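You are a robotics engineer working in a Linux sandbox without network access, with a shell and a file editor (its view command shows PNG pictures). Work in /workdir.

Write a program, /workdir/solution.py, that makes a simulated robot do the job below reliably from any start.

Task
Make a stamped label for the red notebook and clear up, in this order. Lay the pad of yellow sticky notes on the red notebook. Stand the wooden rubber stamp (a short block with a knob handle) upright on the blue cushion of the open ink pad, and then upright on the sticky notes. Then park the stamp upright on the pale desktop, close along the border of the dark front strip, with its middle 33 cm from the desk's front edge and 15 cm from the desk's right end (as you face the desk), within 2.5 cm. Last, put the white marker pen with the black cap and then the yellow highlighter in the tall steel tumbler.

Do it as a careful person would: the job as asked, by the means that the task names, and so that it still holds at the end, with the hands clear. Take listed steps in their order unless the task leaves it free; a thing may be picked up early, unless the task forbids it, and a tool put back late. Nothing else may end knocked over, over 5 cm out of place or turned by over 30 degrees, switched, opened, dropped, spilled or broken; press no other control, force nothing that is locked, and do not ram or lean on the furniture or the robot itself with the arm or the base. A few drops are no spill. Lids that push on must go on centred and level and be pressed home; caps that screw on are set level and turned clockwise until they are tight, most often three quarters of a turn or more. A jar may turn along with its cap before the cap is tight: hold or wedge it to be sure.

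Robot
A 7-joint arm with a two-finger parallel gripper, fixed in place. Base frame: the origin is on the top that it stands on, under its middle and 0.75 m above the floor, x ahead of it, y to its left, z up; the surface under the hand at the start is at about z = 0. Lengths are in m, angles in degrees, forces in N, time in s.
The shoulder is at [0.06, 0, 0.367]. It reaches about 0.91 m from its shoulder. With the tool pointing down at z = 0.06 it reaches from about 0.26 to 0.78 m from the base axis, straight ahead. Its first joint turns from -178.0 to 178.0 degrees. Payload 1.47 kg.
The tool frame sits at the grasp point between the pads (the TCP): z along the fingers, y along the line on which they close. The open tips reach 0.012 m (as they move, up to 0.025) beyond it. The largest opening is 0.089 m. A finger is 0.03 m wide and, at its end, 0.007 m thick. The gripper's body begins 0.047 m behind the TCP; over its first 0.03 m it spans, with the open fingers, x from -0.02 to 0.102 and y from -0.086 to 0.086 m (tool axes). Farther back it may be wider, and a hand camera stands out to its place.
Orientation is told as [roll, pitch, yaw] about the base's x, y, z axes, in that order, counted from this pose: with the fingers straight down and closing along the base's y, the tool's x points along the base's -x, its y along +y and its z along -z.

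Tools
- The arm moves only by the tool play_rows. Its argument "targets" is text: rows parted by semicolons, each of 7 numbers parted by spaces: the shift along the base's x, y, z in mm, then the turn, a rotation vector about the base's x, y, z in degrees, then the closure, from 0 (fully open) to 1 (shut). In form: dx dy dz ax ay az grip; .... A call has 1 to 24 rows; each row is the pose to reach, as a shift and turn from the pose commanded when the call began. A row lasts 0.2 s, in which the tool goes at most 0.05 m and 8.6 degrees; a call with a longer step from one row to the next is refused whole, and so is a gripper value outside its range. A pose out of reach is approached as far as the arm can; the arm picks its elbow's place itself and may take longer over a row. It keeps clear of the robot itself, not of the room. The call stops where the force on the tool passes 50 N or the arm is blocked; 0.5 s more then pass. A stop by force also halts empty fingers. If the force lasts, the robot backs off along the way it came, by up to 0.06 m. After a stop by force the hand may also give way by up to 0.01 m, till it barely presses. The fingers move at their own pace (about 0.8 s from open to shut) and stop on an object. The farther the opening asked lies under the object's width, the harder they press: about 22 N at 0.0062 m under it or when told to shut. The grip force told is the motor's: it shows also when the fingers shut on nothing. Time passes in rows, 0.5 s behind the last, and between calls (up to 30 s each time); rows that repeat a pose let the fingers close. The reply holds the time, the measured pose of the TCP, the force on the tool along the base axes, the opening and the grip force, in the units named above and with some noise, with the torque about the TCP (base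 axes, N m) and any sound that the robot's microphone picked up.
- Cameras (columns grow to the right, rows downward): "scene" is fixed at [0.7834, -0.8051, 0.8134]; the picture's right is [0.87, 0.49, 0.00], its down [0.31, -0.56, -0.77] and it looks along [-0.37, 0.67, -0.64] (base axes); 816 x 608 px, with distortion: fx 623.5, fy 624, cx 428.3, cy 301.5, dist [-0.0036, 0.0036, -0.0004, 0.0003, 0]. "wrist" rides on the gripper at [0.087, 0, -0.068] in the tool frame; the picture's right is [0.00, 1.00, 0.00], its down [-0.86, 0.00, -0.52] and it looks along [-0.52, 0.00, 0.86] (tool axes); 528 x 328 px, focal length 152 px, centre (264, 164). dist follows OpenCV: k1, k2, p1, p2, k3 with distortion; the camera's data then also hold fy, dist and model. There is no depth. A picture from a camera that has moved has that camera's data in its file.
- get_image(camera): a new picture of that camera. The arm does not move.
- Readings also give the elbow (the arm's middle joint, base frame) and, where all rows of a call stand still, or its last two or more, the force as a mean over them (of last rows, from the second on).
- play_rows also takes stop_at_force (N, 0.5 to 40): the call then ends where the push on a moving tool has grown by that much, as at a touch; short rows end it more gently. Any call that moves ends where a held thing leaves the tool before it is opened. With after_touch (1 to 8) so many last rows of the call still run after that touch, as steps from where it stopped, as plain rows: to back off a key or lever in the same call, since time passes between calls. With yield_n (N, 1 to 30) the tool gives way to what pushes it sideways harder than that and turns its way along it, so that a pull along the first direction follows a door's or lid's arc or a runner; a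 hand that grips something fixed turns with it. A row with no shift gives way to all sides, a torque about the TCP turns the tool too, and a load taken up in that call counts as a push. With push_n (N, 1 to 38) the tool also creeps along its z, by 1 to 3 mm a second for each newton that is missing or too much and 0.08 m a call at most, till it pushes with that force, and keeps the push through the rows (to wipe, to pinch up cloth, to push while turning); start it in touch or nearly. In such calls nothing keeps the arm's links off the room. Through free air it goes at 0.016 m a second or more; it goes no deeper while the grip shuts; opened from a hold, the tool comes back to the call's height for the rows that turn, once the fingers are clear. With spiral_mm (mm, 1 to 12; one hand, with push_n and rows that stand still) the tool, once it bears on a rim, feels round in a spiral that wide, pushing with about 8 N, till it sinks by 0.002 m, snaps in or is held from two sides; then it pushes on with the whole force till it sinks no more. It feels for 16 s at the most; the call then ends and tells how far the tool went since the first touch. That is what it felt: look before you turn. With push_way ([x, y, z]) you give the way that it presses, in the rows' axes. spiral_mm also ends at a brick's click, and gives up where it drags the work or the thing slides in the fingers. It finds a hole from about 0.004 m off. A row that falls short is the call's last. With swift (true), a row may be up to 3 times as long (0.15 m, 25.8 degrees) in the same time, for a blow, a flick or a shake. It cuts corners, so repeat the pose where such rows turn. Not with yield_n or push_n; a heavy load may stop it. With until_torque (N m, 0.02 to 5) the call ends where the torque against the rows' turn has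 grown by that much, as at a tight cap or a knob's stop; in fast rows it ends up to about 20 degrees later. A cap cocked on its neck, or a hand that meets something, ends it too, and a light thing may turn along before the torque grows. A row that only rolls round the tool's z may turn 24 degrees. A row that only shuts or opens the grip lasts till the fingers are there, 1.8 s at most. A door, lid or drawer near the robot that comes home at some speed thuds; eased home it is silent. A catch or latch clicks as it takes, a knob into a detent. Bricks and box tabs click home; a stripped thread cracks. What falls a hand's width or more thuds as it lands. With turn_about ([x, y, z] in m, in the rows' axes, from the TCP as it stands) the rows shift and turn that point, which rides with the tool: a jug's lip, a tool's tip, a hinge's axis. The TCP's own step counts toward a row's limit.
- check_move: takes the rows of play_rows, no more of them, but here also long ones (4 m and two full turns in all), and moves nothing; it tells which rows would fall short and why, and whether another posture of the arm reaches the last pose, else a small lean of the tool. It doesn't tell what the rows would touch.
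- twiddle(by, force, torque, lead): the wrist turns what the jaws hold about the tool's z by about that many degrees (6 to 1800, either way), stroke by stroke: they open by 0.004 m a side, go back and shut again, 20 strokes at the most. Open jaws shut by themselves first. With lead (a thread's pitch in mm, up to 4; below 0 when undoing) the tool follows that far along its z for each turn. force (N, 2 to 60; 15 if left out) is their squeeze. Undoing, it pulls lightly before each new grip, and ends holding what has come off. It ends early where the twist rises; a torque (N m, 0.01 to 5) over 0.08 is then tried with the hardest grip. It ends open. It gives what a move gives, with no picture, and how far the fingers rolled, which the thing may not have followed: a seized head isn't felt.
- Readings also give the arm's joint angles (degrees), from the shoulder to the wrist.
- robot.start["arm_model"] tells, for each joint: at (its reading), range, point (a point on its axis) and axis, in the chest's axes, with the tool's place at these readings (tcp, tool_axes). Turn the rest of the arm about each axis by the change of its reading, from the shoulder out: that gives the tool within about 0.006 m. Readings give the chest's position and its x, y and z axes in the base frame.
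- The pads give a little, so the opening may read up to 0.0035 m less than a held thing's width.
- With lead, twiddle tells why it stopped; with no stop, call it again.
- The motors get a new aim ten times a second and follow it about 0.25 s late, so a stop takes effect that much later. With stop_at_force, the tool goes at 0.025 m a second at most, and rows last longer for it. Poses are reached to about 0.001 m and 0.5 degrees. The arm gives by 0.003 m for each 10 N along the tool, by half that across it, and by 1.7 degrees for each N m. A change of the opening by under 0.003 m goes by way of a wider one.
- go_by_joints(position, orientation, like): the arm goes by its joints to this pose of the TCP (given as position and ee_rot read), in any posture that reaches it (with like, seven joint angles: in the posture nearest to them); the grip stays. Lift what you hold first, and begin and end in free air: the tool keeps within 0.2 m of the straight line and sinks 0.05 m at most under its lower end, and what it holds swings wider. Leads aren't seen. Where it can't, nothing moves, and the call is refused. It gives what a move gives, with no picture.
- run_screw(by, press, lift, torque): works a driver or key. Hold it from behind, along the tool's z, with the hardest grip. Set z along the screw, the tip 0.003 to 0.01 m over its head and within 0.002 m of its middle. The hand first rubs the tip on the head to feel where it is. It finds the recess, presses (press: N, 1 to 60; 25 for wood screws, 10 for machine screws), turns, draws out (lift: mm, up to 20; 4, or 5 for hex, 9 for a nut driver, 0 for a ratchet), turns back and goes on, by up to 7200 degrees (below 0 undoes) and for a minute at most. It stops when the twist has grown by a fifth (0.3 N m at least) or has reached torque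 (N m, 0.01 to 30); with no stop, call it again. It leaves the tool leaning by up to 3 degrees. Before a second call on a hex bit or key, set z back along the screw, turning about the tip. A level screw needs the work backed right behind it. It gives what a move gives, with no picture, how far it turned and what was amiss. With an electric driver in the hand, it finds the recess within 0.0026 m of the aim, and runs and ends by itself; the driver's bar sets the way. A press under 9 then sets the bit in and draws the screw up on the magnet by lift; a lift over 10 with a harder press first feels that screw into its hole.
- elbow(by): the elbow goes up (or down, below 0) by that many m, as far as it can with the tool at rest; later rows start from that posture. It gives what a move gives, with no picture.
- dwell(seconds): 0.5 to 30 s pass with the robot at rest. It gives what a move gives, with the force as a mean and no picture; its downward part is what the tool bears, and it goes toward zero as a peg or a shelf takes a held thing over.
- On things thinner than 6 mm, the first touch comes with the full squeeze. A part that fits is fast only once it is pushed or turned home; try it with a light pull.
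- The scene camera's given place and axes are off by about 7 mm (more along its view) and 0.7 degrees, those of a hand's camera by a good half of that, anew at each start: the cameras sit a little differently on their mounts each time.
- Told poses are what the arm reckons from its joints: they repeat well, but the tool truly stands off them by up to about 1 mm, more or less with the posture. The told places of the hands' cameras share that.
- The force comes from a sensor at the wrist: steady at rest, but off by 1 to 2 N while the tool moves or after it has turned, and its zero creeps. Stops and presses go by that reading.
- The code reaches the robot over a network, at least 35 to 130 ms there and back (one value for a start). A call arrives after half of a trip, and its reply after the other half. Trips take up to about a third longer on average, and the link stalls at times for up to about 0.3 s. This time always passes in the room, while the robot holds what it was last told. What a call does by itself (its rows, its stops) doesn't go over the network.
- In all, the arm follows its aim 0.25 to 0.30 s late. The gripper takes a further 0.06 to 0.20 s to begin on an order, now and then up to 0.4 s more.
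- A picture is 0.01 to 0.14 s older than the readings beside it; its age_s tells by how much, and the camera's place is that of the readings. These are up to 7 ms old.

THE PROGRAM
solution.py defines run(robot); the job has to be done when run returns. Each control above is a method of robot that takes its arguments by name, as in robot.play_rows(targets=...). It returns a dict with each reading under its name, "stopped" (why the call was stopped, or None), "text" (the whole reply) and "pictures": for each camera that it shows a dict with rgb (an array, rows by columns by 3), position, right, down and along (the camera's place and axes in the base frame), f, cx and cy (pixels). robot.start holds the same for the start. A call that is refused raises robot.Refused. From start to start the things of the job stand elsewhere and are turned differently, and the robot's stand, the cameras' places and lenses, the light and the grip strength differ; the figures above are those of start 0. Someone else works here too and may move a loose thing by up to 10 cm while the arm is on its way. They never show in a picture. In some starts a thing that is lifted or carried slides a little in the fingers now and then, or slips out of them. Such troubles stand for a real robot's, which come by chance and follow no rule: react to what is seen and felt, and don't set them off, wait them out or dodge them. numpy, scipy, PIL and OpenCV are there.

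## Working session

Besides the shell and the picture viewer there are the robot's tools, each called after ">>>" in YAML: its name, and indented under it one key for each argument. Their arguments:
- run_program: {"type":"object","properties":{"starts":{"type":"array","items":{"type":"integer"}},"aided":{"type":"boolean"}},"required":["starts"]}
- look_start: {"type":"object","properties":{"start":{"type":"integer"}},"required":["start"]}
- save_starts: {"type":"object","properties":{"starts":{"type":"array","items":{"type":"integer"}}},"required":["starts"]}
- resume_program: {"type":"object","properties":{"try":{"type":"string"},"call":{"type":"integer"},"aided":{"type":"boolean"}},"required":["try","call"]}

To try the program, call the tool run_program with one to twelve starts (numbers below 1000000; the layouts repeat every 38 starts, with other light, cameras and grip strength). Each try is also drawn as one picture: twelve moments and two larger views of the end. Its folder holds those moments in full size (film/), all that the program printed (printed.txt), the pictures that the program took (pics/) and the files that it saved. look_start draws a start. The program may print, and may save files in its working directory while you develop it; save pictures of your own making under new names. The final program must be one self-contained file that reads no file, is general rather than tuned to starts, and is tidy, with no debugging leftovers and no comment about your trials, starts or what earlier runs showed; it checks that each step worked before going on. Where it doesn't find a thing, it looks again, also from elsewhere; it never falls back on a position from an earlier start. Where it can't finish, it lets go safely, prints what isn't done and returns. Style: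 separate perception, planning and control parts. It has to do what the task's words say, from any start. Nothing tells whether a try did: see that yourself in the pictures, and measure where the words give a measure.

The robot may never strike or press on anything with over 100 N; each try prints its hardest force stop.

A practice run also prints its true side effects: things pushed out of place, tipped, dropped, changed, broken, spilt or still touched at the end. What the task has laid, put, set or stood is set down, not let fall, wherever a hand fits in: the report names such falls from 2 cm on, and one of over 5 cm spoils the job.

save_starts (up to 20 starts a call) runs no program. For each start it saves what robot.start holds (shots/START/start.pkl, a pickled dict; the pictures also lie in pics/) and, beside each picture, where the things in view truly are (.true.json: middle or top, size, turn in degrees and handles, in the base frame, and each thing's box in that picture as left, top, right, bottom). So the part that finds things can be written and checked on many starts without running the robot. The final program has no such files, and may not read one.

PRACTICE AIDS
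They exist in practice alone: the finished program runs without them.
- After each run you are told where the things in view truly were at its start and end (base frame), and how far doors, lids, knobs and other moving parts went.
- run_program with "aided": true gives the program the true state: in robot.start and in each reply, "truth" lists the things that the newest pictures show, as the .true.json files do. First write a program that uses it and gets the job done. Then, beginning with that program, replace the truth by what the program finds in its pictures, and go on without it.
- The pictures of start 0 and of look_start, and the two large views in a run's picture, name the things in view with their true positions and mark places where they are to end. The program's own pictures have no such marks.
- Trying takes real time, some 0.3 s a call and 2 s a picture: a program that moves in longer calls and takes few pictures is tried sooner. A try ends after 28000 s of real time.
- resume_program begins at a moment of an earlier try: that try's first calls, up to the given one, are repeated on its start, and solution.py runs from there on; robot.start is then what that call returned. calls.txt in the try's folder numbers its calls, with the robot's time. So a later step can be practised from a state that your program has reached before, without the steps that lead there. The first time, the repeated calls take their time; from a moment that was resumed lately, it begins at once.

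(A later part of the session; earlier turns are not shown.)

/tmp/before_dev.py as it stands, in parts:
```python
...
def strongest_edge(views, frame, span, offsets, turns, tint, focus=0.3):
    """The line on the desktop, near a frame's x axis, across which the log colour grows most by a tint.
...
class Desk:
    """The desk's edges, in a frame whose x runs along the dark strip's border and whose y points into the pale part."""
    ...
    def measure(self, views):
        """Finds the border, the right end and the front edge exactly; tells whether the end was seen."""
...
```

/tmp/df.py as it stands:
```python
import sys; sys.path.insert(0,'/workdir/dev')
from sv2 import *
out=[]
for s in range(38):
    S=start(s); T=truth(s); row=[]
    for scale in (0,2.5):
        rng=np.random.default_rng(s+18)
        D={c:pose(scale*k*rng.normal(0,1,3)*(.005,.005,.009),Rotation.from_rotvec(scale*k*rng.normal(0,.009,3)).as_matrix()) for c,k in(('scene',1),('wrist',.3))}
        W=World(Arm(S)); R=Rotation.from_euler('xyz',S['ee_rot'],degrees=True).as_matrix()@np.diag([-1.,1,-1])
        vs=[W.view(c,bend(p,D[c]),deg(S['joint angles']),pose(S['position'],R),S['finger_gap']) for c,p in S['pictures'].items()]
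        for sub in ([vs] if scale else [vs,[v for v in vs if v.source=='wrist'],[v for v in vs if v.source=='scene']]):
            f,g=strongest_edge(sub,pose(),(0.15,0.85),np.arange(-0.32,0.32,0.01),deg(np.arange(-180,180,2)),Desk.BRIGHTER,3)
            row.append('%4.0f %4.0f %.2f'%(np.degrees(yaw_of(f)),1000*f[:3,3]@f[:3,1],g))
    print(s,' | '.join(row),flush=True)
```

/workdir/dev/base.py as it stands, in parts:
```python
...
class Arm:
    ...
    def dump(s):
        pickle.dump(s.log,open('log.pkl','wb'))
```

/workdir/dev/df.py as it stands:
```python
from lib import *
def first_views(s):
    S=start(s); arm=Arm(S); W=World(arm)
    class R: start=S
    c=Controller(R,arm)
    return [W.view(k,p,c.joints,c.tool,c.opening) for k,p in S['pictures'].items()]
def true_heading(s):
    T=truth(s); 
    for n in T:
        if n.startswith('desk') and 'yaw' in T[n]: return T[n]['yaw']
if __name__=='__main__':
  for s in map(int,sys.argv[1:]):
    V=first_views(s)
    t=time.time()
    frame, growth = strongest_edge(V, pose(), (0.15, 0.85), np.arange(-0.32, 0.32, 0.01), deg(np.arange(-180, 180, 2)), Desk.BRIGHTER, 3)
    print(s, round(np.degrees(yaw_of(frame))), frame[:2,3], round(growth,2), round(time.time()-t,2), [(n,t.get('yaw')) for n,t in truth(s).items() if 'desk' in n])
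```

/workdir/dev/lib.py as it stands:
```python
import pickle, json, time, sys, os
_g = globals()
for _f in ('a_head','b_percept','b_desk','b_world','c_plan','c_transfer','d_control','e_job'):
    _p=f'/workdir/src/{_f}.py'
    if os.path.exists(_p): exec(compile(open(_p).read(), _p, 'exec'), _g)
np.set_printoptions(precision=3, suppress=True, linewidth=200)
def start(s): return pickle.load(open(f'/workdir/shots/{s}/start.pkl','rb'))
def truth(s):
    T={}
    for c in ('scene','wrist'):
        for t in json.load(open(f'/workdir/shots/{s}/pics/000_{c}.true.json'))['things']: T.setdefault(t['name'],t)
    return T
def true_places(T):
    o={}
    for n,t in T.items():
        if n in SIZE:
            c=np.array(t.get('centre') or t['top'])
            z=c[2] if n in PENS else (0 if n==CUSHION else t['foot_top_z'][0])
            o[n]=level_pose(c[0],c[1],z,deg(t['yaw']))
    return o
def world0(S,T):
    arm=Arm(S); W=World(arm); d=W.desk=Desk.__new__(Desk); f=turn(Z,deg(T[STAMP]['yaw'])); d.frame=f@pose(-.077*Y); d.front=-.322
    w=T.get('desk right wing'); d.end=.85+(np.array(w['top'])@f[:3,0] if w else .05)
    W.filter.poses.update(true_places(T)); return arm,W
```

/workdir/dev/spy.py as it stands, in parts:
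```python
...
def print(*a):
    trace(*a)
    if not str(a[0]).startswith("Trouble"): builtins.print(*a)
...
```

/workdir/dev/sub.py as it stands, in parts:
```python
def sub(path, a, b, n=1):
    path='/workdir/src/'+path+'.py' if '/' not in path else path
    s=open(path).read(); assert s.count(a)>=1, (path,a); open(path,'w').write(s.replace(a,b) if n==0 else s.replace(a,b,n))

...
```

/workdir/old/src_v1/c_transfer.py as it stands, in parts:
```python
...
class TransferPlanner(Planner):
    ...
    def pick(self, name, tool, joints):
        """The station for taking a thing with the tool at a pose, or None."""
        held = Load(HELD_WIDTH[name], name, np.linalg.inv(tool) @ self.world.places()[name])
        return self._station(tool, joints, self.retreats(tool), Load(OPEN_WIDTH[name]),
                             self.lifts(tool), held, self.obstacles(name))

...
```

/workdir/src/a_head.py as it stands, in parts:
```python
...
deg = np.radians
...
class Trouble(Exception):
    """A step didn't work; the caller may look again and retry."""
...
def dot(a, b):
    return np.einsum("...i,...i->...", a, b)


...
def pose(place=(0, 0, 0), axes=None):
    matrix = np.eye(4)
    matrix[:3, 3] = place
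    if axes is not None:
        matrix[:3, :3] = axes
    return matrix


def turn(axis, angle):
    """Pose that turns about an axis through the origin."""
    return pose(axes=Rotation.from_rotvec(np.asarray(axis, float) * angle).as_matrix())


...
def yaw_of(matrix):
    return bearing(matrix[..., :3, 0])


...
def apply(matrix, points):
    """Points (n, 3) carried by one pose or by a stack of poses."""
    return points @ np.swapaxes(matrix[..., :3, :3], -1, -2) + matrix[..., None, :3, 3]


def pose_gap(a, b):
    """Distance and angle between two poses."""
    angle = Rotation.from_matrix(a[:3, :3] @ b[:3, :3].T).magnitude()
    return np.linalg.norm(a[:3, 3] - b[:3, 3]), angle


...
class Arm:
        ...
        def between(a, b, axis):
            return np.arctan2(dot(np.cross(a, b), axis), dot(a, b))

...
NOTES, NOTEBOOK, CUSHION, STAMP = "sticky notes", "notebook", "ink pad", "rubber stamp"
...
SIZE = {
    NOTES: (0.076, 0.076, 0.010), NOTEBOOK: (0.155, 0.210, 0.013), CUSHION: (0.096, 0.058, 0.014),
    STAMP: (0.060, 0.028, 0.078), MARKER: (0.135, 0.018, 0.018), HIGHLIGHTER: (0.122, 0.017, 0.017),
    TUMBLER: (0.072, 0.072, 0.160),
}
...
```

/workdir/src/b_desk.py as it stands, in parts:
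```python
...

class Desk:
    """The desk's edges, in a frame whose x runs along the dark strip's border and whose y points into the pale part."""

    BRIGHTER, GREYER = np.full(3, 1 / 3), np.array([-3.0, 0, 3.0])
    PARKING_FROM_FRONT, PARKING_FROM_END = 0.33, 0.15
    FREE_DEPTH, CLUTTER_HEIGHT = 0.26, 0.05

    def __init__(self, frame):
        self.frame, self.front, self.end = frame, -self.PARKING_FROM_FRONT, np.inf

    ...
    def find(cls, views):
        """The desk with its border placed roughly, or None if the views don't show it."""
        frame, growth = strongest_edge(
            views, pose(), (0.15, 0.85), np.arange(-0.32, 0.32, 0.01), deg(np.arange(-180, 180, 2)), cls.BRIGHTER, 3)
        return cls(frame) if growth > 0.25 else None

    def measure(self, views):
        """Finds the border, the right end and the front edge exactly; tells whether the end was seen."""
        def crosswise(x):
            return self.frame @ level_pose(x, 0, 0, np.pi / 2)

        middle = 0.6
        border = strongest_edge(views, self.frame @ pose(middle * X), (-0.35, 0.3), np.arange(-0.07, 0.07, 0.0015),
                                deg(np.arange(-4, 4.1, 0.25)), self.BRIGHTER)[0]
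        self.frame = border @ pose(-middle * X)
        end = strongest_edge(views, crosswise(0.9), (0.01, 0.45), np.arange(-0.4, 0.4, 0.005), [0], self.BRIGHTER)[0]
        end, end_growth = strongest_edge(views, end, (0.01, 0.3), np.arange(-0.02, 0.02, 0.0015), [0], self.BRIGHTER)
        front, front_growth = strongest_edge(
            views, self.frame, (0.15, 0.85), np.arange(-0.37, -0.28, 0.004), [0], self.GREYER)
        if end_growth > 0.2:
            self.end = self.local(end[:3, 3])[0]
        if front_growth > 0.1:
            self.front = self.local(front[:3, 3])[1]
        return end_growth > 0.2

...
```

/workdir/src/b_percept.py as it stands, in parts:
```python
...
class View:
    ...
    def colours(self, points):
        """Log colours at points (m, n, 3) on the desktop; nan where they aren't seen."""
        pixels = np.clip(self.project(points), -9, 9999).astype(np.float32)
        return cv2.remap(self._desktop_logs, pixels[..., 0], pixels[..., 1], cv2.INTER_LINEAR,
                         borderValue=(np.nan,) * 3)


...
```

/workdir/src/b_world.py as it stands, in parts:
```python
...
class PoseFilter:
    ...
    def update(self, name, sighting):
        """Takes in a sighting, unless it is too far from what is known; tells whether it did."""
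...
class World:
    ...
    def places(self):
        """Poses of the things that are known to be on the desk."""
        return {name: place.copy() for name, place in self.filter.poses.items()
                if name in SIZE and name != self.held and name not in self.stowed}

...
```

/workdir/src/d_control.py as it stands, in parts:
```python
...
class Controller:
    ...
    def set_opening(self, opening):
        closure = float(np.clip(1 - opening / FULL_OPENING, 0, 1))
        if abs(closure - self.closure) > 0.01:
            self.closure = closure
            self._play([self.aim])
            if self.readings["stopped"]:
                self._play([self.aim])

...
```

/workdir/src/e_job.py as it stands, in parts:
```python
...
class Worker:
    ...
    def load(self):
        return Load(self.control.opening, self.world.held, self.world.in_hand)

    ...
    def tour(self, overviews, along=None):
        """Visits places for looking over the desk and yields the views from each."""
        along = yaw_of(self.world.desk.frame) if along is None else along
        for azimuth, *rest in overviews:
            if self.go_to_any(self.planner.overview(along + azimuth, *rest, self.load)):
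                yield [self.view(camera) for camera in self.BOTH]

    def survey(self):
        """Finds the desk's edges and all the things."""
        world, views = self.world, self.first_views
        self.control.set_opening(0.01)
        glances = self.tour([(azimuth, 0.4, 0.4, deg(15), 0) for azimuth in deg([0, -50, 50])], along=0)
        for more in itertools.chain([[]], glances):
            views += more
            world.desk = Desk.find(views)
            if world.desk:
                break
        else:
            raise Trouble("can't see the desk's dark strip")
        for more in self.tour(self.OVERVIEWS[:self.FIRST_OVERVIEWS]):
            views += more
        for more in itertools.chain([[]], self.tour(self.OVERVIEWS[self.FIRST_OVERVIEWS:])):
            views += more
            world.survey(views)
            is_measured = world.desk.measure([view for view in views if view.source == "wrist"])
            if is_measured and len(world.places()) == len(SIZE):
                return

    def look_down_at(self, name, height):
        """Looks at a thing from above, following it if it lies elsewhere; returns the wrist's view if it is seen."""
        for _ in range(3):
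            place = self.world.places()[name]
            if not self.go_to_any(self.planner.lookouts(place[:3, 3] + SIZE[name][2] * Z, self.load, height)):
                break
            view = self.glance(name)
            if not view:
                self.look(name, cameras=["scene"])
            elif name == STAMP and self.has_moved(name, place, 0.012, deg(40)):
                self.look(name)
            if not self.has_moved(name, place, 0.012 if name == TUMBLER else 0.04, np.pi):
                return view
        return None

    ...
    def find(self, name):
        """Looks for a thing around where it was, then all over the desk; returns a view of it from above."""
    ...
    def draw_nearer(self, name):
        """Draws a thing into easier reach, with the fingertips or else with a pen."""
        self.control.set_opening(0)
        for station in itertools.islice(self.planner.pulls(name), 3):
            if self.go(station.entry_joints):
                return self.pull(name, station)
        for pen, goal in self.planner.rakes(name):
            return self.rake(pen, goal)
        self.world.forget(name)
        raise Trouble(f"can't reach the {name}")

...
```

View /tmp/ex.jpg

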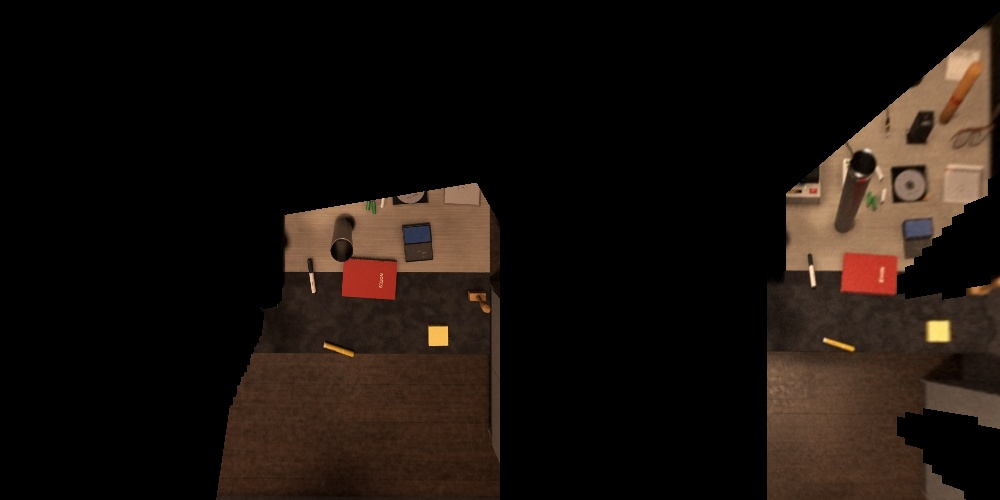

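```bash
cd /workdir/dev; export OMP_NUM_THREADS=1 OPENBLAS_NUM_THREADS=1; cat > df2.py <<'E'
from df import *
import glob
def scores(views, spreads, mode):
    offsets=np.arange(-0.32,0.32,0.01); turns=deg(np.arange(-180,180,2))
    grid = np.dstack([*np.meshgrid(np.linspace(.15,.85, 60), offsets), np.zeros((len(offsets), 60))])
    sums, counts = np.zeros((2, len(turns), len(offsets)))
    for (k, angle), view in itertools.product(enumerate(turns), views):
        f=turn(Z,angle); points = apply(f, grid)
        st=np.clip([(view.colours(points+s*f[:3,1])-view.colours(points-s*f[:3,1]))@Desk.BRIGHTER for s in spreads],-1,1)
        if mode=='min': steps=np.where(np.isfinite(st[0]),np.fmin.reduce(st),np.nan)
        else: steps=np.where(np.isfinite(st[0]),np.nan_to_num(st).mean(0),np.nan)
        weights = np.isfinite(steps) / (9 + dot(points - view.eye, points - view.eye)) ** 2
        sums[k] += (weights * np.nan_to_num(steps)).sum(1); counts[k] += weights.sum(1)
    sc=ndimage.gaussian_filter1d(sums / (counts + 0.5 * counts.max() + 1e-9), 1.0)
    return sc,sums/(counts+1e-9),np.degrees(turns),offsets
CFG=[((.02,),'min'),((.02,.12),'min'),((.02,.08,.16),'min'),((.02,.08,.16),'mean'),((.02,.06,.12,.2),'mean')]
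if __name__=='__main__':
  SS=sorted(int(p.split('/')[-1]) for p in glob.glob('/workdir/shots/*'))[int(sys.argv[1])::2]
  out={}
  for s in SS:
    V=first_views(s); out[s]=[scores(V,*c)[:2] for c in CFG]
  pickle.dump(out,open(f'/tmp/df2_{sys.argv[1]}.pkl','wb'))
E
time (python3 df2.py 0 & python3 df2.py 1; wait)
cat > df3.py <<'E'
from df2 import *
out={}
for k in '01': out.update(pickle.load(open(f'/tmp/df2_{k}.pkl','rb')))
offsets=np.arange(-0.32,0.32,0.01); turns=np.arange(-180,180,2)
for i,c in enumerate(CFG):
    rows=[]
    for s,r in out.items():
        sc,g=r[i]; h=truth(s)[STAMP]['yaw'] if STAMP in truth(s) else None
        if h is None: continue
        near=(abs((turns-h+180)%360-180)<12)[:,None]&(abs(offsets+.077)<.12)[None]
        k,j=np.unravel_index(np.where(near,sc,-9).argmax(),sc.shape)
        rows.append((sc[near].max()/sc[~near].max(),s,sc[k,j],g[k,j],turns[k]-h,offsets[j]))
    rows=np.array(sorted(rows)); print(c,len(rows),'median',np.median(rows[:,0]).round(2),'min growth',rows[:,3].min().round(2),'angle',rows[:,4].min(),rows[:,4].max(),'off',rows[:,5].min().round(2),rows[:,5].max().round(2)); print(rows[:6].round(2))
E
python3 df3.py
```

```text
((0.02,), 'min') 121 median 2.16 min growth 0.46 angle -4.0 2.0 off -0.1 -0.04
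[[  1.   219.     0.31   0.54   0.    -0.08]
 [  1.15 147.     0.41   0.66   0.    -0.07]
 [  1.29 193.     0.39   0.68   0.    -0.07]
 [  1.33 216.     0.29   0.52   2.    -0.09]
 [  1.39 156.     0.42   0.85   0.    -0.08]
 [  1.42  26.     0.31   0.51  -2.    -0.06]]
((0.02, 0.12), 'min') 121 median 1.98 min growth 0.13 angle -4.0 4.0 off -0.19 -0.05
[[  0.13 173.     0.03   0.13   4.    -0.11]
 [  0.3  211.     0.07   0.14   0.    -0.08]
 [  0.31 155.     0.03   0.13   0.    -0.09]
 [  0.51  32.     0.13   0.22   0.    -0.07]
 [  0.78 193.     0.23   0.46   0.    -0.07]
 [  0.79 145.     0.12   0.31  -2.    -0.05]]
((0.02, 0.08, 0.16), 'min') 121 median 1.88 min growth 0.05 angle -8.0 2.0 off -0.1 0.03
[[  0.3  198.     0.02   0.09  -8.     0.03]
 [  0.34 211.     0.08   0.15   0.    -0.08]
 [  0.35 210.     0.05   0.12   0.    -0.08]
 [  0.36 173.     0.08   0.13   0.    -0.08]
 [  0.37  32.     0.09   0.18   0.    -0.08]
 [  0.38  29.     0.03   0.05   0.    -0.09]]
((0.02, 0.08, 0.16), 'mean') 121 median 1.27 min growth 0.49 angle -4.0 2.0 off -0.1 -0.04
[[  0.98  10.     0.34   0.56   0.    -0.09]
 [  1.03  29.     0.32   0.53   0.    -0.09]
 [  1.03 147.     0.4    0.67   0.    -0.06]
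 [  1.03 171.     0.38   0.65   0.    -0.06]
 [  1.04 174.     0.34   0.54   1.    -0.09]
 [  1.05 194.     0.38   0.61   0.    -0.07]]
((0.02, 0.06, 0.12, 0.2), 'mean') 121 median 1.25 min growth 0.5 angle -4.0 2.0 off -0.1 -0.03
[[  0.99 174.     0.33   0.52   1.    -0.09]
 [  1.02  10.     0.34   0.52   0.    -0.09]
 [  1.04 147.     0.41   0.64  -2.    -0.04]
 [  1.1  171.     0.39   0.63   0.    -0.06]
 [  1.1   36.     0.32   0.51  -1.    -0.07]
 [  1.1  201.     0.51   0.81   0.    -0.07]]
real	2m54.873s
user	5m37.877s
sys	0m2.304s
```

```bash
cd /workdir/dev; export OMP_NUM_THREADS=1 OPENBLAS_NUM_THREADS=1; cat > df4.py <<'E'
from df import *
import glob
def division(views, frame):
    across = np.linspace(-0.25, 0.25, 26)
    grid = np.dstack([*np.meshgrid(np.linspace(0.15, 0.85, 36), across), np.zeros((26, 36))])
    total=0
    for view in views:
        shades = view.colours(apply(frame, grid)) @ Desk.BRIGHTER
        dark, pale = (s[np.isfinite(s)] for s in (shades[across<0], shades[across>0]))
        if min(len(dark),len(pale))>10:
            step=np.clip((pale[:,None]-dark)/0.4,-1,1).mean()
            total+=step*np.sqrt(len(dark)*len(pale))/(shades.size/2)
    return total/len(views)
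if __name__=='__main__':
  SS=sorted(int(p.split('/')[-1]) for p in glob.glob('/workdir/shots/*'))[int(sys.argv[1])::2]
  out={}
  for s in SS:
    V=first_views(s); r=[]
    for sec in np.arange(-180,180,2).reshape(-1,10):
        f,g=strongest_edge(V, pose(), (0.15, 0.85), np.arange(-0.32, 0.32, 0.01), deg(sec), Desk.BRIGHTER, 3)
        r.append((np.degrees(yaw_of(f)), f[:3,3]@f[:3,1], g, division(V,f)))
    out[s]=np.array(r)
  pickle.dump(out,open(f'/tmp/df4_{sys.argv[1]}.pkl','wb'))
E
time (python3 df4.py 0 & python3 df4.py 1; wait)
cat > df5.py <<'E'
from df import *
out={}
for k in '01': out.update(pickle.load(open(f'/tmp/df4_{k}.pkl','rb')))
for nm,f in (('div',lambda r:r[:,3]),('prod',lambda r:r[:,3]*r[:,2].clip(0))):
    rows=[]
    for s,r in out.items():
        h=truth(s)[STAMP]['yaw']; d=abs((r[:,0]-h+180)%360-180); v=f(r)
        k=v.argmax(); far=d>6
        kf=np.where(far,v,-9).argmax()
        rows.append((v[~far].max()/max(v[far].max(),1e-3),s,v[k],d[k],r[k,1],r[k,2],r[k,3],d[kf],r[kf,2],r[kf,3], v[d>25].max()))
    rows=np.array(sorted(rows)); print(nm,np.median(rows[:,0]).round(2),'\n',rows.min(0).round(2),'\n',rows.max(0).round(2)); print(rows[:8].round(2))
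E
python3 df5.py
```

```text
div 1.39 
 [ 0.95  0.    0.51  0.   -0.3   0.28  0.51  7.    0.18  0.25  0.15] 
 [  2.66 225.     0.85  29.     0.03   1.     0.85  60.     0.6    0.73   0.63]
[[  0.95 174.     0.51  29.    -0.3    0.28   0.51  29.     0.28   0.51   0.51]
 [  1.   220.     0.68  22.     0.03   0.36   0.68  22.     0.36   0.68   0.56]
 [  1.01 150.     0.64   1.    -0.06   0.89   0.64   7.     0.56   0.63   0.51]
 [  1.02 188.     0.69   1.    -0.07   0.87   0.69   7.     0.57   0.68   0.49]
 [  1.04 180.     0.75   1.    -0.06   0.88   0.75   7.     0.57   0.73   0.53]
 [  1.04  36.     0.58   1.    -0.08   0.83   0.58   7.     0.36   0.56   0.47]
 [  1.06 218.     0.75   1.    -0.06   0.89   0.75   7.     0.57   0.71   0.48]
 [  1.06 192.     0.61   0.    -0.08   0.91   0.61  22.     0.32   0.58   0.28]]
prod 3.9 
 [ 1.37  0.    0.25  0.   -0.1   0.46  0.48  7.    0.19  0.15  0.03] 
 [ 10.47 225.     0.77   4.    -0.04   1.     0.85 178.     1.     0.73   0.24]
[[  1.37  34.     0.46   1.    -0.09   0.69   0.66   9.     0.55   0.6    0.06]
 [  1.54 188.     0.6    1.    -0.07   0.87   0.69   7.     0.57   0.68   0.13]
 [  1.55  28.     0.57   1.    -0.07   0.87   0.66   7.     0.6    0.62   0.1 ]
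 [  1.59 150.     0.57   1.    -0.06   0.89   0.64   7.     0.56   0.63   0.13]
 [  1.61 180.     0.66   1.    -0.06   0.88   0.75   7.     0.57   0.73   0.21]
 [  1.64 218.     0.67   1.    -0.06   0.89   0.75   7.     0.57   0.71   0.11]
 [  2.1  220.     0.52   0.    -0.07   0.76   0.68  22.     0.36   0.68   0.17]
 [  2.32 199.     0.25   4.    -0.04   0.47   0.52  28.     0.25   0.44   0.11]]
real	0m14.795s
user	0m25.799s
sys	0m1.077s
```

```bash
cd /workdir/dev; cat f1.py; cat sub.py; ls ../runs | wc -l; ls ../runs | cut -d_ -f1 | uniq -c | tail -16 | tr '\n' ' '; grep -n "def pose_gap" -A8 ../src/a_head.py; grep -n "def yaw_of" -A4 ../src/a_head.py; grep -n "def ik\|def solve\|def postures\|def reach" -A3 ../src/*.py | head -30
```

```text
"""Offline: can a fallen stamp be stood up? f1.py N [layouts]"""
from lib import *
from p1 import goals,desc
from multiprocessing import Pool
def case(s,i):
    S=start(s); T=truth(s); arm,W=world0(S,T); p=W.filter.poses; rng=np.random.default_rng(1000*s+i); G=goals(arm,W)
    p[NOTES]=G[0][1].frame(W.places()); W.handled={NOTES,STAMP}
    pts=[p[STAMP][:3,3].copy()]+[g.frame(W.places())[:3,3] for _,g in G[1:4]]; P=TransferPlanner(arm,W)
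    while True:
        k=rng.integers(3); c=pts[k]+np.clip(rng.uniform(-.2,1.3),0,1)*(pts[k+1]-pts[k])+rng.normal(0,.04,3); c[2]=0
        rest=resting_poses(STAMP)[1+(rng.uniform()<.35)][0]; pl=pose(c)@turn(Z,rng.uniform(0,7))@rest
        sp=carried(pl,thing_spheres(STAMP)); g=W._ground(STAMP,sp[:,:3],.004); gb,gk=g[:6].max(),g[6:].max(); mid=apply(pl,.01*Z[None])[0]
        pl=shifted(pose(mid)@turn(unit(np.cross(pl[:3,2],Z)),(gk-gb)/.055)@pose(-mid)@pl,gb*Z); sp=carried(pl,thing_spheres(STAMP))
        if W.desk.inset(sp[:,:3]).min()<.005: continue
        if least_gap(sp,[q for n,m in W.places().items() if n!=STAMP for q in thing_prisms(n,m)]+STAND)<-.004: continue
        p[STAMP]=pl; return S,arm,W,P,G[1+k][1]
class Fake(Worker):
    def __init__(s,arm,W,P): s.arm,s.world,s.planner=arm,W,P
def one(a):
    s,i=a; S,arm,W,P,goal=case(s,i); p=W.filter.poses; J=Fake(arm,W,P); t0=time.time(); first=p[STAMP].copy(); out=[]; ok=False
    for step in range(5):
        pl=p[STAMP]; q=(P.lookouts(pl[:3,3]+.078*Z,Load(.05),.2) or [deg(S['joint angles'])])[0]
        pick=next((a for a,c in J.picks(STAMP,goal,[]) if P.route(q,a.entry_joints,Load(a.entry_opening),P.obstacles())),None)
        if not pick:
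            st=next((a for a in itertools.islice(P.pulls(STAMP),3) if P.route(q,a.entry_joints,Load(0.),P.obstacles())),None)
            if st: p[STAMP]=shifted(pl,(st.exit-st.tool)[:3,3]*.8); out.append('pull'); continue
            if any(P.rakes(STAMP)): out.append('rake'); ok=True
            else: out.append('STUCK')
            break
        W.take(STAMP,pick.tool,pick.exit_opening); L=Load(pick.exit_opening,STAMP,W.in_hand); q=arm.nearest(pick.exit,pick.joints); put=None
        for n,g in enumerate([goal]+P.asides(STAMP,W.taken_from)):
            put=next((b for b in itertools.islice(P.puts(L,g,q),4) if P.route(q,b.entry_joints,L,P.obstacles())),None)
            if put: break
        if not put: out.append('NOPUT'); break
        out.append('%s/%.0f>%s'%(desc(pick).strip(),1000*pick.exit_opening,'GSL'[n])); W.release(put.tool)
        if n<2: ok=True; break
    return s,i,ok,out,first[:3,3].round(2).tolist(),'end' if abs(first[2,0])>.5 else 'side','knob%.0f'%np.degrees(wrap(bearing(first[:3,2])-arm.outward(first[:3,3]))),round(time.time()-t0)
if __name__=='__main__':
    N=int(sys.argv[1]); L=list(map(int,sys.argv[2:])) or range(38)
    with Pool(2) as pool: R=pool.map(one,[(s,i) for s in L for i in range(N)],1)
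    pickle.dump(R,open('/tmp/f1.pkl','wb'))
    import collections; print(collections.Counter((r[2],''.join(o[-1] if '>' in o else o[0] for o in r[3])) for r in R).most_common(), 'max time',max(r[-1] for r in R))
    for r in R:
        if not r[2]: print(*r)
def sub(path, a, b, n=1):
    path='/workdir/src/'+path+'.py' if '/' not in path else path
    s=open(path).read(); assert s.count(a)>=1, (path,a); open(path,'w').write(s.replace(a,b) if n==0 else s.replace(a,b,n))

def between(path,a,b,new):
    p='/workdir/src/'+path+'.py'; s=open(p).read(); i=s.index(a); j=s.index(b,i) if b else len(s); open(p,'w').write(s[:i]+new+s[j:])
196
      3 027      12 028      12 029       2 030       8 031      10 032       1 033       1 034       1 035       1 036       1 037      12 038      12 039      12 040      10 041      12 042 85:def pose_gap(a, b):
86-    """Distance and angle between two poses."""
87-    angle = Rotation.from_matrix(a[:3, :3] @ b[:3, :3].T).magnitude()
88-    return np.linalg.norm(a[:3, 3] - b[:3, 3]), angle
89-
90-
91-def tool_pose(place, azimuth, tilt=0.0, roll=0.0):
92-    """Tool pointing down, tilted towards an azimuth with the camera on top, then rolled."""
93-    down = pose(axes=np.diag([1.0, -1.0, -1.0]))
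70:def yaw_of(matrix):
71-    return bearing(matrix[..., :3, 0])
72-
73-
74-def shifted(matrix, shift):
../src/a_head.py:153:    def postures(self, tools, swivels=None):
../src/a_head.py-154-        """Joint angles (n, m, 7) and elbow swivels (n, m) for n tool poses; nan where none.
../src/a_head.py-155-
../src/a_head.py-156-        The last joint's angle is swept. With swivels, only the postures nearest
--
../src/a_head.py:163:        def solve():
../src/a_head.py-164-            offset = np.cos(last)[..., None] * x - np.sin(last)[..., None] * y
../src/a_head.py-165-            axis6 = np.cross(offset, z)
../src/a_head.py-166-            triangle = self._triangle(place - self.HAND * z - self.HAND_OFFSET * offset)
```

```bash
cd /workdir; cat runs/042_start222/printed.txt; awk '{print}' runs/042_start222/calls.txt | cut -c1-60 | paste -sd' ' | fold -w 220 | head -40; ls runs/042_start222/pics/*.png | xargs -n1 basename | paste -sd' ' | sed 's/_wrist.png/w/g; s/_scene.png/s/g'
```

```text
Trouble: the sticky notes slipped out of the fingers.
1 1.6 s play_rows 2 4.3 s go_by_joints 3 4.3 s get_image 4 4.4 s get_image 5 6.3 s go_by_joints 6 6.3 s get_image 7 6.4 s get_image 8 8.9 s go_by_joints 9 8.9 s get_image 10 9.0 s get_image 11 40.8 s go_by_joints 12 40.9
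 s get_image 13 43.7 s play_rows 14 45.5 s go_by_joints 15 45.5 s get_image 16 46.4 s play_rows 17 49.8 s play_rows 18 49.8 s get_image 19 51.5 s play_rows 20 52.3 s play_rows 21 54.0 s play_rows 22 55.6 s play_rows 23 5
7.5 s go_by_joints 24 57.5 s get_image 25 59.0 s go_by_joints 26 59.1 s get_image 27 62.1 s go_by_joints 28 62.2 s get_image 29 63.2 s play_rows 30 66.5 s play_rows 31 66.6 s get_image 32 68.5 s play_rows 33 69.8 s play_
rows 34 69.8 s get_image 35 72.4 s go_by_joints 36 72.4 s get_image 37 72.5 s get_image 38 74.5 s play_rows 39 76.9 s play_rows 40 78.0 s play_rows 41 79.7 s play_rows 42 81.4 s go_by_joints 43 81.4 s get_image 44 84.7 s
 go_by_joints 45 84.7 s get_image 46 85.7 s play_rows 47 89.1 s play_rows 48 89.1 s get_image 49 91.1 s play_rows 50 92.4 s play_rows 51 92.4 s get_image 52 93.7 s go_by_joints 53 93.8 s get_image 54 93.8 s get_image 55 
95.6 s play_rows 56 97.7 s play_rows 57 100.0 s play_rows 58 101.2 s play_rows 59 102.5 s play_rows 60 102.6 s get_image 61 104.1 s go_by_joints 62 104.2 s get_image 63 106.6 s play_rows 64 109.9 s go_by_joints 65 109.9 
s get_image 66 110.9 s play_rows 67 114.2 s play_rows 68 114.3 s get_image 69 115.9 s play_rows 70 117.1 s play_rows 71 117.1 s get_image 72 120.1 s go_by_joints 73 120.1 s get_image 74 120.2 s get_image 75 122.5 s play_
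rows 76 124.6 s play_rows 77 127.7 s play_rows 78 129.0 s play_rows 79 130.4 s play_rows 80 130.4 s get_image 81 133.1 s go_by_joints 82 133.2 s get_image 83 135.7 s play_rows 84 137.5 s go_by_joints 85 137.5 s get_image
 86 139.1 s play_rows 87 142.5 s play_rows 88 142.5 s get_image 89 145.2 s play_rows 90 146.3 s play_rows 91 146.4 s get_image 92 148.4 s go_by_joints 93 148.4 s get_image 94 148.5 s get_image 95 150.5 s play_rows 96 152
.6 s play_rows 97 155.4 s play_rows 98 156.5 s play_rows 99 158.0 s play_rows 100 158.1 s get_image 101 160.4 s go_by_joints 102 160.4 s get_image 103 163.7 s play_rows 104 167.3 s go_by_joints 105 167.4 s get_image 106 
168.7 s play_rows 107 172.0 s play_rows 108 172.1 s get_image 109 174.2 s play_rows 110 175.4 s play_rows 111 175.5 s get_image 112 178.8 s go_by_joints 113 178.8 s get_image 114 178.9 s get_image 115 180.6 s play_rows 1
16 182.6 s play_rows 117 186.0 s play_rows 118 187.3 s play_rows 119 188.8 s play_rows 120 188.9 s get_image 121 191.0 s play_rows 122 194.2 s go_by_joints 123 194.2 s get_image 124 199.9 s go_by_joints 125 199.9 s get_i
mage 126 205.4 s go_by_joints 127 206.7 s go_by_joints 128 206.7 s get_image 129 208.2 s play_rows 130 211.5 s play_rows 131 211.6 s get_image 132 213.6 s play_rows 133 214.5 s play_rows 134 214.6 s get_image 135 216.5 s
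 go_by_joints 136 219.4 s go_by_joints 137 221.9 s go_by_joints 138 221.9 s get_image 139 222.0 s get_image 140 223.7 s play_rows 141 226.5 s play_rows 142 231.1 s play_rows 143 231.1 s get_image 144 232.4 s play_rows 14
5 233.7 s play_rows 146 235.0 s play_rows 147 236.8 s go_by_joints 148 238.3 s go_by_joints 149 238.3 s get_image 150 239.4 s go_by_joints 151 239.5 s get_image 152 242.0 s go_by_joints 153 242.0 s get_image 154 246.5 s 
go_by_joints 155 246.6 s get_image 156 247.6 s play_rows 157 251.0 s play_rows 158 251.0 s get_image 159 252.8 s play_rows 160 254.0 s play_rows 161 254.0 s get_image 162 256.8 s go_by_joints 163 258.3 s go_by_joints 164
 259.5 s go_by_joints 165 259.5 s get_image 166 259.6 s get_image 167 261.4 s play_rows 168 264.2 s play_rows 169 268.1 s play_rows 170 268.2 s get_image 171 269.5 s play_rows 172 270.9 s play_rows 173 272.9 s go_by_join
ts 174 274.2 s go_by_joints 175 274.3 s get_image 176 276.3 s go_by_joints 177 277.8 s go_by_joints 178 277.9 s get_image 179 279.9 s go_by_joints 180 279.9 s get_image 181 282.3 s go_by_joints
000s 000w 003w 004s 006w 007s 009w 010s 013w 016w 020w 028w 030w 032w 036w 040w 042w 043s 050w 053w 056w 060w 062w 063s 070w 072w 076w 080w 083w 085w 086s 093w 095w 099w 102w 106w 108w 109s 116w 118w 122w 125w 128w 131w 132s 139w 142w 145w 148w 152w 155w 159w 160s 164w 171w 173w 175w 178w 181w 184w 190w 192s 196w 202w 205w 207w
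```

```bash
cd /workdir/dev; python3 sheet.py 042_start222 4 16w 20w 28w 30w 32w 36w 40w 42w 43s 50w 53w 56w; cat sheet.py; cat ../src/d_control.py
```

```text
"""sheet.py RUN cols ids... : contact sheet; scene pictures are cropped round the hand of the nearest wrist picture"""
import sys,cv2,json,numpy as np,glob
run,cols=sys.argv[1],int(sys.argv[2]); d='/workdir/runs/%s/pics/'%run; ims=[]
ws=sorted(int(f[-14:-11]) for f in glob.glob(d+'*_wrist.json'))
for a in sys.argv[3:]:
    n,c=int(a[:-1]),{'w':'wrist','s':'scene'}[a[-1]]
    im=cv2.imread(d+'%03d_%s.png'%(n,c))
    if c=='scene':
        p=json.load(open(d+'%03d_scene.json'%n)); w=json.load(open(d+'%03d_wrist.json'%min(ws,key=lambda k:abs(k-n+.4))))
        al,dn=np.array(w['along']),np.array(w['down']); z=-.52*dn+.86*al; x=-.86*dn-.52*al
        P=np.array(w['position'])-.087*x+.068*z-[0,0,.03]-p['position']; u=p['cx']+p['f']*(P@p['right'])/(P@p['along']); v=p['cy']+p['f']*(P@p['down'])/(P@p['along'])
        u,v=int(np.clip(u,132,816-132)),int(np.clip(v,82,608-82)); im=im[v-82:v+82,u-132:u+132]
    else: im=im[:270,47:481]
    im=cv2.resize(im,(396,246),interpolation=cv2.INTER_CUBIC); cv2.putText(im,a,(4,18),0,.6,(0,255,0),2); ims.append(im)
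while len(ims)%cols: ims.append(ims[0]*0)
cv2.imwrite('/tmp/ex.jpg',np.vstack([np.hstack(ims[k:k+cols]) for k in range(0,len(ims),cols)]),[1,88])


# =============================================================================
# Control
# =============================================================================

class Controller:
    """Makes the robot's calls and keeps its latest readings."""

    TOOL_DOWN = np.diag([-1.0, 1.0, -1.0])
    MOST_ROWS = 24

    def __init__(self, robot, arm):
        self.robot, self.arm = robot, arm
        self.readings = robot.start
        self.aim = self.tool
        self.closure = 1 - min(self.opening / FULL_OPENING, 1)

    @property
    def tool(self):
        turned = Rotation.from_euler("xyz", self.readings["ee_rot"], degrees=True).as_matrix()
        return pose(self.readings["position"], turned @ self.TOOL_DOWN)

    @property
    def joints(self):
        return deg(self.readings["joint angles"])

    @property
    def opening(self):
        return self.readings["finger_gap"]

    def _settle(self, reply, target):
        """Takes in a reply; tells whether the tool came to its target."""
        self.readings = reply
        distance, angle = pose_gap(self.tool, target)
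        arrived = not reply["stopped"] and distance < 0.004 and angle < deg(2)
        self.aim = target if arrived else self.tool
        return arrived

    def _play(self, targets, **options):
        for first in range(0, len(targets), self.MOST_ROWS):
            batch, rows = targets[first:first + self.MOST_ROWS], []
            for target in batch:
                shift = 1000 * (target[:3, 3] - self.aim[:3, 3])
                spin = Rotation.from_matrix(target[:3, :3] @ self.aim[:3, :3].T).as_rotvec(degrees=True)
                rows.append(" ".join(f"{value:.3f}" for value in (*shift, *spin, self.closure)))
            if not self._settle(self.robot.play_rows(targets="; ".join(rows), **options), batch[-1]):
                return False
        return True

    def _line(self, start, target, step):
        distance, angle = pose_gap(start, target)
        spin = Rotation.from_matrix(target[:3, :3] @ start[:3, :3].T).as_rotvec()
        return [pose(start[:3, 3] + part * (target[:3, 3] - start[:3, 3]),
                     Rotation.from_rotvec(part * spin).as_matrix() @ start[:3, :3])
                for part in np.linspace(0, 1, int(max(distance / step, angle / deg(6))) + 2)[1:]]

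    def slide(self, target, step=0.02, touch=None):
        """Moves the tool in a straight line; tells whether it arrived.

        With touch, the move ends where the push on the tool has grown by that force.
        """
        options = {"stop_at_force": touch} if touch else {}
        for _ in range(2):
            arrived = self._play(self._line(self.aim, target, step), **options)
            if arrived or self.readings["stopped"]:
                break
        return arrived

    def wipe(self, shift, force):
        """Moves the tool along a level top while it presses down on it."""
        self._play(self._line(self.aim, shifted(self.aim, shift), 0.004), push_n=force, push_way=[0, 0, -1])
        self.aim = self.tool

    def _swing(self, joints):
        target = self.arm.tool(joints)
        angles = Rotation.from_matrix(target[:3, :3] @ self.TOOL_DOWN).as_euler("xyz", degrees=True)
        return self._settle(self.robot.go_by_joints(
            position=target[:3, 3].tolist(), orientation=angles.tolist(), like=np.degrees(joints).tolist()), target)

    def _trace(self, start, end):
        stops = [self.aim, *self.arm.tool(np.linspace(start, end, 4)[1:])]
        return self._play([target for a, b in zip(stops, stops[1:]) for target in self._line(a, b, 0.02)])

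    def _is_plain(self, path):
        """Whether the tool keeps near its straight line along some postures, and hardly sinks under its ends."""
        places = self.arm.tool(path)[:, :3, 3]
        bow = np.linalg.norm(places - np.linspace(places[0], places[-1], len(places)), axis=1).max()
        return bow < 0.12 and places[:, 2].min() > places[[0, -1], 2].min() - 0.03

    def follow(self, goal):
        """Moves all joints evenly to a posture; tells whether the tool arrived.

        The move is made in plain pieces, since on others the robot takes ways of its own that ignore loose things.
        It refuses joint moves close to the furniture; there, rows trace the same way.
        """
        count = int(np.abs(goal - self.joints).max() / deg(12)) + 2
        path, done = np.linspace(self.joints, goal, count + 1), 0
        while done < count:
            ends = [end for end in range(done + 1, count + 1) if self._is_plain(path[done:end + 1])]
            for end in sorted({ends[0], ends[len(ends) // 2], *ends[-2:]}, reverse=True):
                try:
                    arrived = self._swing(path[end])
                    break
                except self.robot.Refused:
                    continue
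            else:
                arrived = self._trace(path[done], path[end])
            if not arrived:
                return False
            done = end
        return True

    def set_opening(self, opening):
        closure = float(np.clip(1 - opening / FULL_OPENING, 0, 1))
        if abs(closure - self.closure) > 0.01:
            self.closure = closure
            self._play([self.aim])
            if self.readings["stopped"]:
                self._play([self.aim])

    def wait(self):
        """Lets a moment pass and takes new readings."""
        self.readings = self.robot.dwell(seconds=0.5)

    def picture(self, camera):
        return self.robot.get_image(camera=camera)["pictures"][camera]
```

View /tmp/ex.jpg

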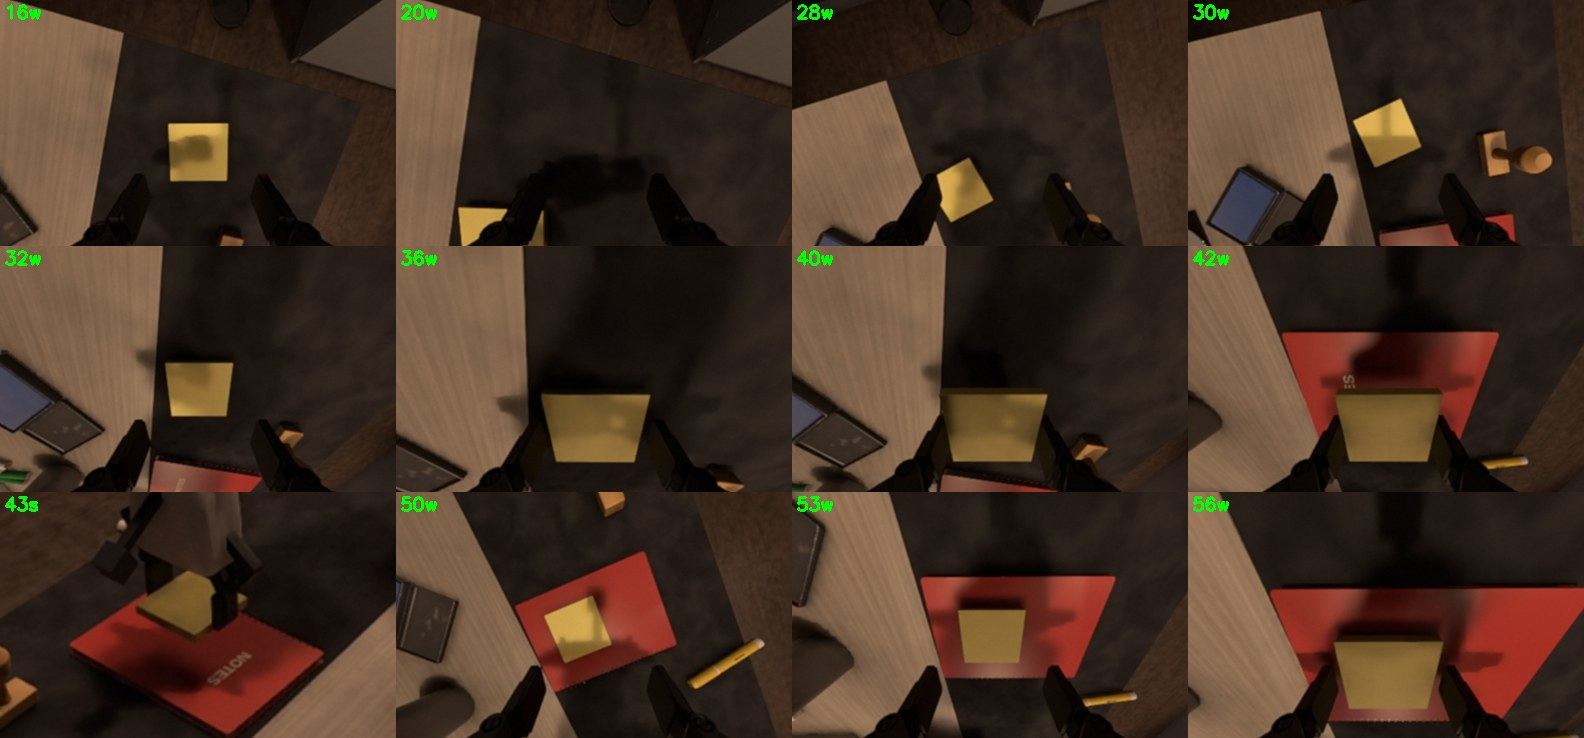

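```bash
cd /workdir; mkdir -p old/src_v6; cp src/* old/src_v6/; cd dev; export OMP_NUM_THREADS=1 OPENBLAS_NUM_THREADS=1; cat > ed1.py <<'E'
from sub import *
sub('b_desk','''class Desk:
''','''def band_contrast(views, frame):
    """How much brighter a wide band on the y side of a frame's x axis is than one on its other side."""
    grid = np.dstack([*np.meshgrid(np.linspace(0.15, 0.85, 36), np.linspace(-0.25, 0.25, 26)), np.zeros((26, 36))])
    total = 0
    for view in views:
        shades = view.colours(apply(frame, grid)).mean(-1)
        dark, pale = (band[np.isfinite(band)] for band in np.split(shades, 2))
        if len(dark) and len(pale):
            total += np.clip((pale[:, None] - dark) / 0.4, -1, 1).mean() * np.sqrt(len(dark) * len(pale)) / shades.size
    return total


class Desk:
''')
between('b_desk','''        """The desk with its border placed roughly''','''    def measure''','''        """The desk with its border placed roughly, or None if the views don't show it.

        Tall things also show as long edges, but only the border parts a wide dark band from a wide pale one.
        """
        edges = [strongest_edge(views, pose(), (0.15, 0.85), np.arange(-0.32, 0.32, 0.01), turns, cls.BRIGHTER, 3)
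                 for turns in deg(np.arange(-180, 180, 2)).reshape(-1, 10)]
        frame, growth = max(edges, key=lambda edge: max(edge[1], 0) * band_contrast(views, edge[0]))
        return cls(frame) if growth > 0.25 else None

''')
between('e_job','''    def survey(self):''','''    def look_down_at''','''    def find_desk(self):
        """Finds the strip's border roughly and confirms it from over the desk; returns the views made so far."""
        world, views = self.world, self.first_views
        glances = self.tour([(azimuth, 0.4, 0.4, deg(15), 0) for azimuth in deg([0, -50, 50])], along=0)
        for more in itertools.chain([[]], glances):
            views += more
            guess = Desk.find(views)
            if guess:
                break
        for _ in range(3):
            if not guess:
                break
            world.desk = guess
            for more in self.tour(self.OVERVIEWS[:self.FIRST_OVERVIEWS]):
                views += more
            guess = Desk.find(views)
            if guess and pose_gap(guess.frame, world.desk.frame)[1] < deg(15):
                world.desk = guess
                return views
        raise Trouble("can't make out the desk's dark strip")

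    def survey(self):
        """Finds the desk's edges and all the things."""
        self.control.set_opening(0.01)
        world, views = self.world, self.find_desk()
        for more in itertools.chain([[]], self.tour(self.OVERVIEWS[self.FIRST_OVERVIEWS:])):
            views += more
            world.survey(views)
            is_measured = world.desk.measure([view for view in views if view.source == "wrist"])
            if is_measured and len(world.places()) == len(SIZE):
                return

''')
sub('e_job','''                control.set_opening(0)
                if abs(control.opening - pick.exit_opening) < 0.006:
                    return True
''','''                # Fingers that shut on nothing would reach down to the desk, so they first go only part of the way.
                control.set_opening(pick.exit_opening - 0.012)
                if abs(control.opening - pick.exit_opening) < 0.006:
                    control.set_opening(0)
                    return True
''')
E
python3 ed1.py; grep -n "HELD_WIDTH =\|OPEN_WIDTH =\|^FULL_OPENING" -A1 ../src/a_head.py ../src/c_plan.py ../src/b_world.py; grep -n "exit_opening" ../src/c_*.py | head -20; grep -n "def nearest" -A12 ../src/a_head.py; cat ../runs/042_start222/pics/003_wrist.json | head -c 900; grep -n "def finger_spheres" -A16 ../src/*.py
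```

```text
../src/a_head.py:236:FULL_OPENING, FINGER_HALF_WIDTH = 0.089, 0.015
../src/a_head.py:237:OPEN_WIDTH = {NOTES: FULL_OPENING, STAMP: 0.062, MARKER: 0.036, HIGHLIGHTER: 0.036}
../src/a_head.py:238:HELD_WIDTH = {NOTES: 0.076, STAMP: 0.030, MARKER: 0.018, HIGHLIGHTER: 0.017}
../src/a_head.py-239-WRIST_CAMERA = np.array([0.087, 0, -0.068])
../src/c_plan.py:26:    exit_opening: float
177:            def nearest(miss):
178-                return np.argmin(np.nan_to_num(miss, nan=9), -1)[..., None]
179-
180-            miss = np.where(side[:, None] == ways, abs(swivel[:, None] - wanted), np.nan)
181-            finer = last[0][nearest(miss)] + deg(np.linspace(-1, 1, 9))
182-            last, side = finer.reshape(len(tools), -1), np.repeat(ways, 9)
183-            miss = abs(solve()[2].reshape(finer.shape) - wanted)
184-            last, side = np.take_along_axis(finer, nearest(miss), -1)[..., 0], ways[:, 0]
185-            axis6, (line, up, across, upper_angle, fore_angle), swivel = solve()
186-
187-        bulge = np.cos(swivel)[..., None] * up + np.sin(swivel)[..., None] * across
188-        axis3 = np.cos(upper_angle)[..., None] * line + np.sin(upper_angle)[..., None] * bulge
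189-        axis5 = np.cos(fore_angle)[..., None] * line - np.sin(fore_angle)[..., None] * bulge
--
213:    def nearest(self, tool, joints):
214-        """The posture for a tool pose that is nearest to the given joint angles, or None."""
215-        options = self.postures(tool[None])[0][0]
216-        effort = np.linalg.norm(options - joints, axis=1)
217-        return None if np.isnan(effort).all() else options[np.nanargmin(effort)]
218-
219-
220-# Shapes. A thing's frame has its origin in the middle of its foot, x along its
221-# length and z up; a pen's origin is its middle, with x towards the cap.
222-
223-NOTES, NOTEBOOK, CUSHION, STAMP = "sticky notes", "notebook", "ink pad", "rubber stamp"
224-MARKER, HIGHLIGHTER, TUMBLER = "marker pen", "highlighter", "steel tumbler"
225-PENS = (MARKER, HIGHLIGHTER)
{"position": [0.5058, 0.1219, 0.3804], "right": [0.8106, -0.5518, 0.1962], "down": [-0.5831, -0.7291, 0.3586], "along": [-0.0548, -0.405, -0.9127], "f": 152.2, "cx": 264.0, "cy": 164.0, "age_s": 0.03}../src/a_head.py:280:def finger_spheres(opening):
../src/a_head.py-281-    tip, face = fingertip(opening), opening / 2
../src/a_head.py-282-    finger = [(x, face + 0.0035, tip - back, 0.0035)
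../src/a_head.py-283-              for x in (-0.0115, 0, 0.0115) for back in (0.0035, 0.011)]
../src/a_head.py-284-    finger += [(x, face + 0.007, tip - back, 0.007) for x in (-0.008, 0.008) for back in (0.021, 0.032)]
../src/a_head.py-285-    finger += [(0, face + 0.011, tip - 0.046, 0.014), (0, face + 0.02, tip - 0.059, 0.013),
../src/a_head.py-286-               (0, face + 0.029, tip - 0.074, 0.013)]
../src/a_head.py-287-    return np.vstack([finger, np.multiply(finger, (1, -1, 1, 1))])
../src/a_head.py-288-
../src/a_head.py-289-
../src/a_head.py-290-PALM_SPHERES = np.array(
../src/a_head.py-291-    [(x, y, -0.055, 0.009) for x in (-0.013, 0.013) for y in np.linspace(-0.045, 0.045, 7)]
../src/a_head.py-292-    + [(0, y, z, r) for z, r in ((-0.082, 0.031), (-0.12, 0.04)) for y in (-0.022, 0.022)]
../src/a_head.py-293-    + [(0.087, 0, -0.072, 0.023), (0.06, 0, -0.097, 0.014), (-0.038, 0, -0.105, 0.028),
../src/a_head.py-294-       (0, -0.042, -0.162, 0.017)])
../src/a_head.py-295-
../src/a_head.py-296-
```

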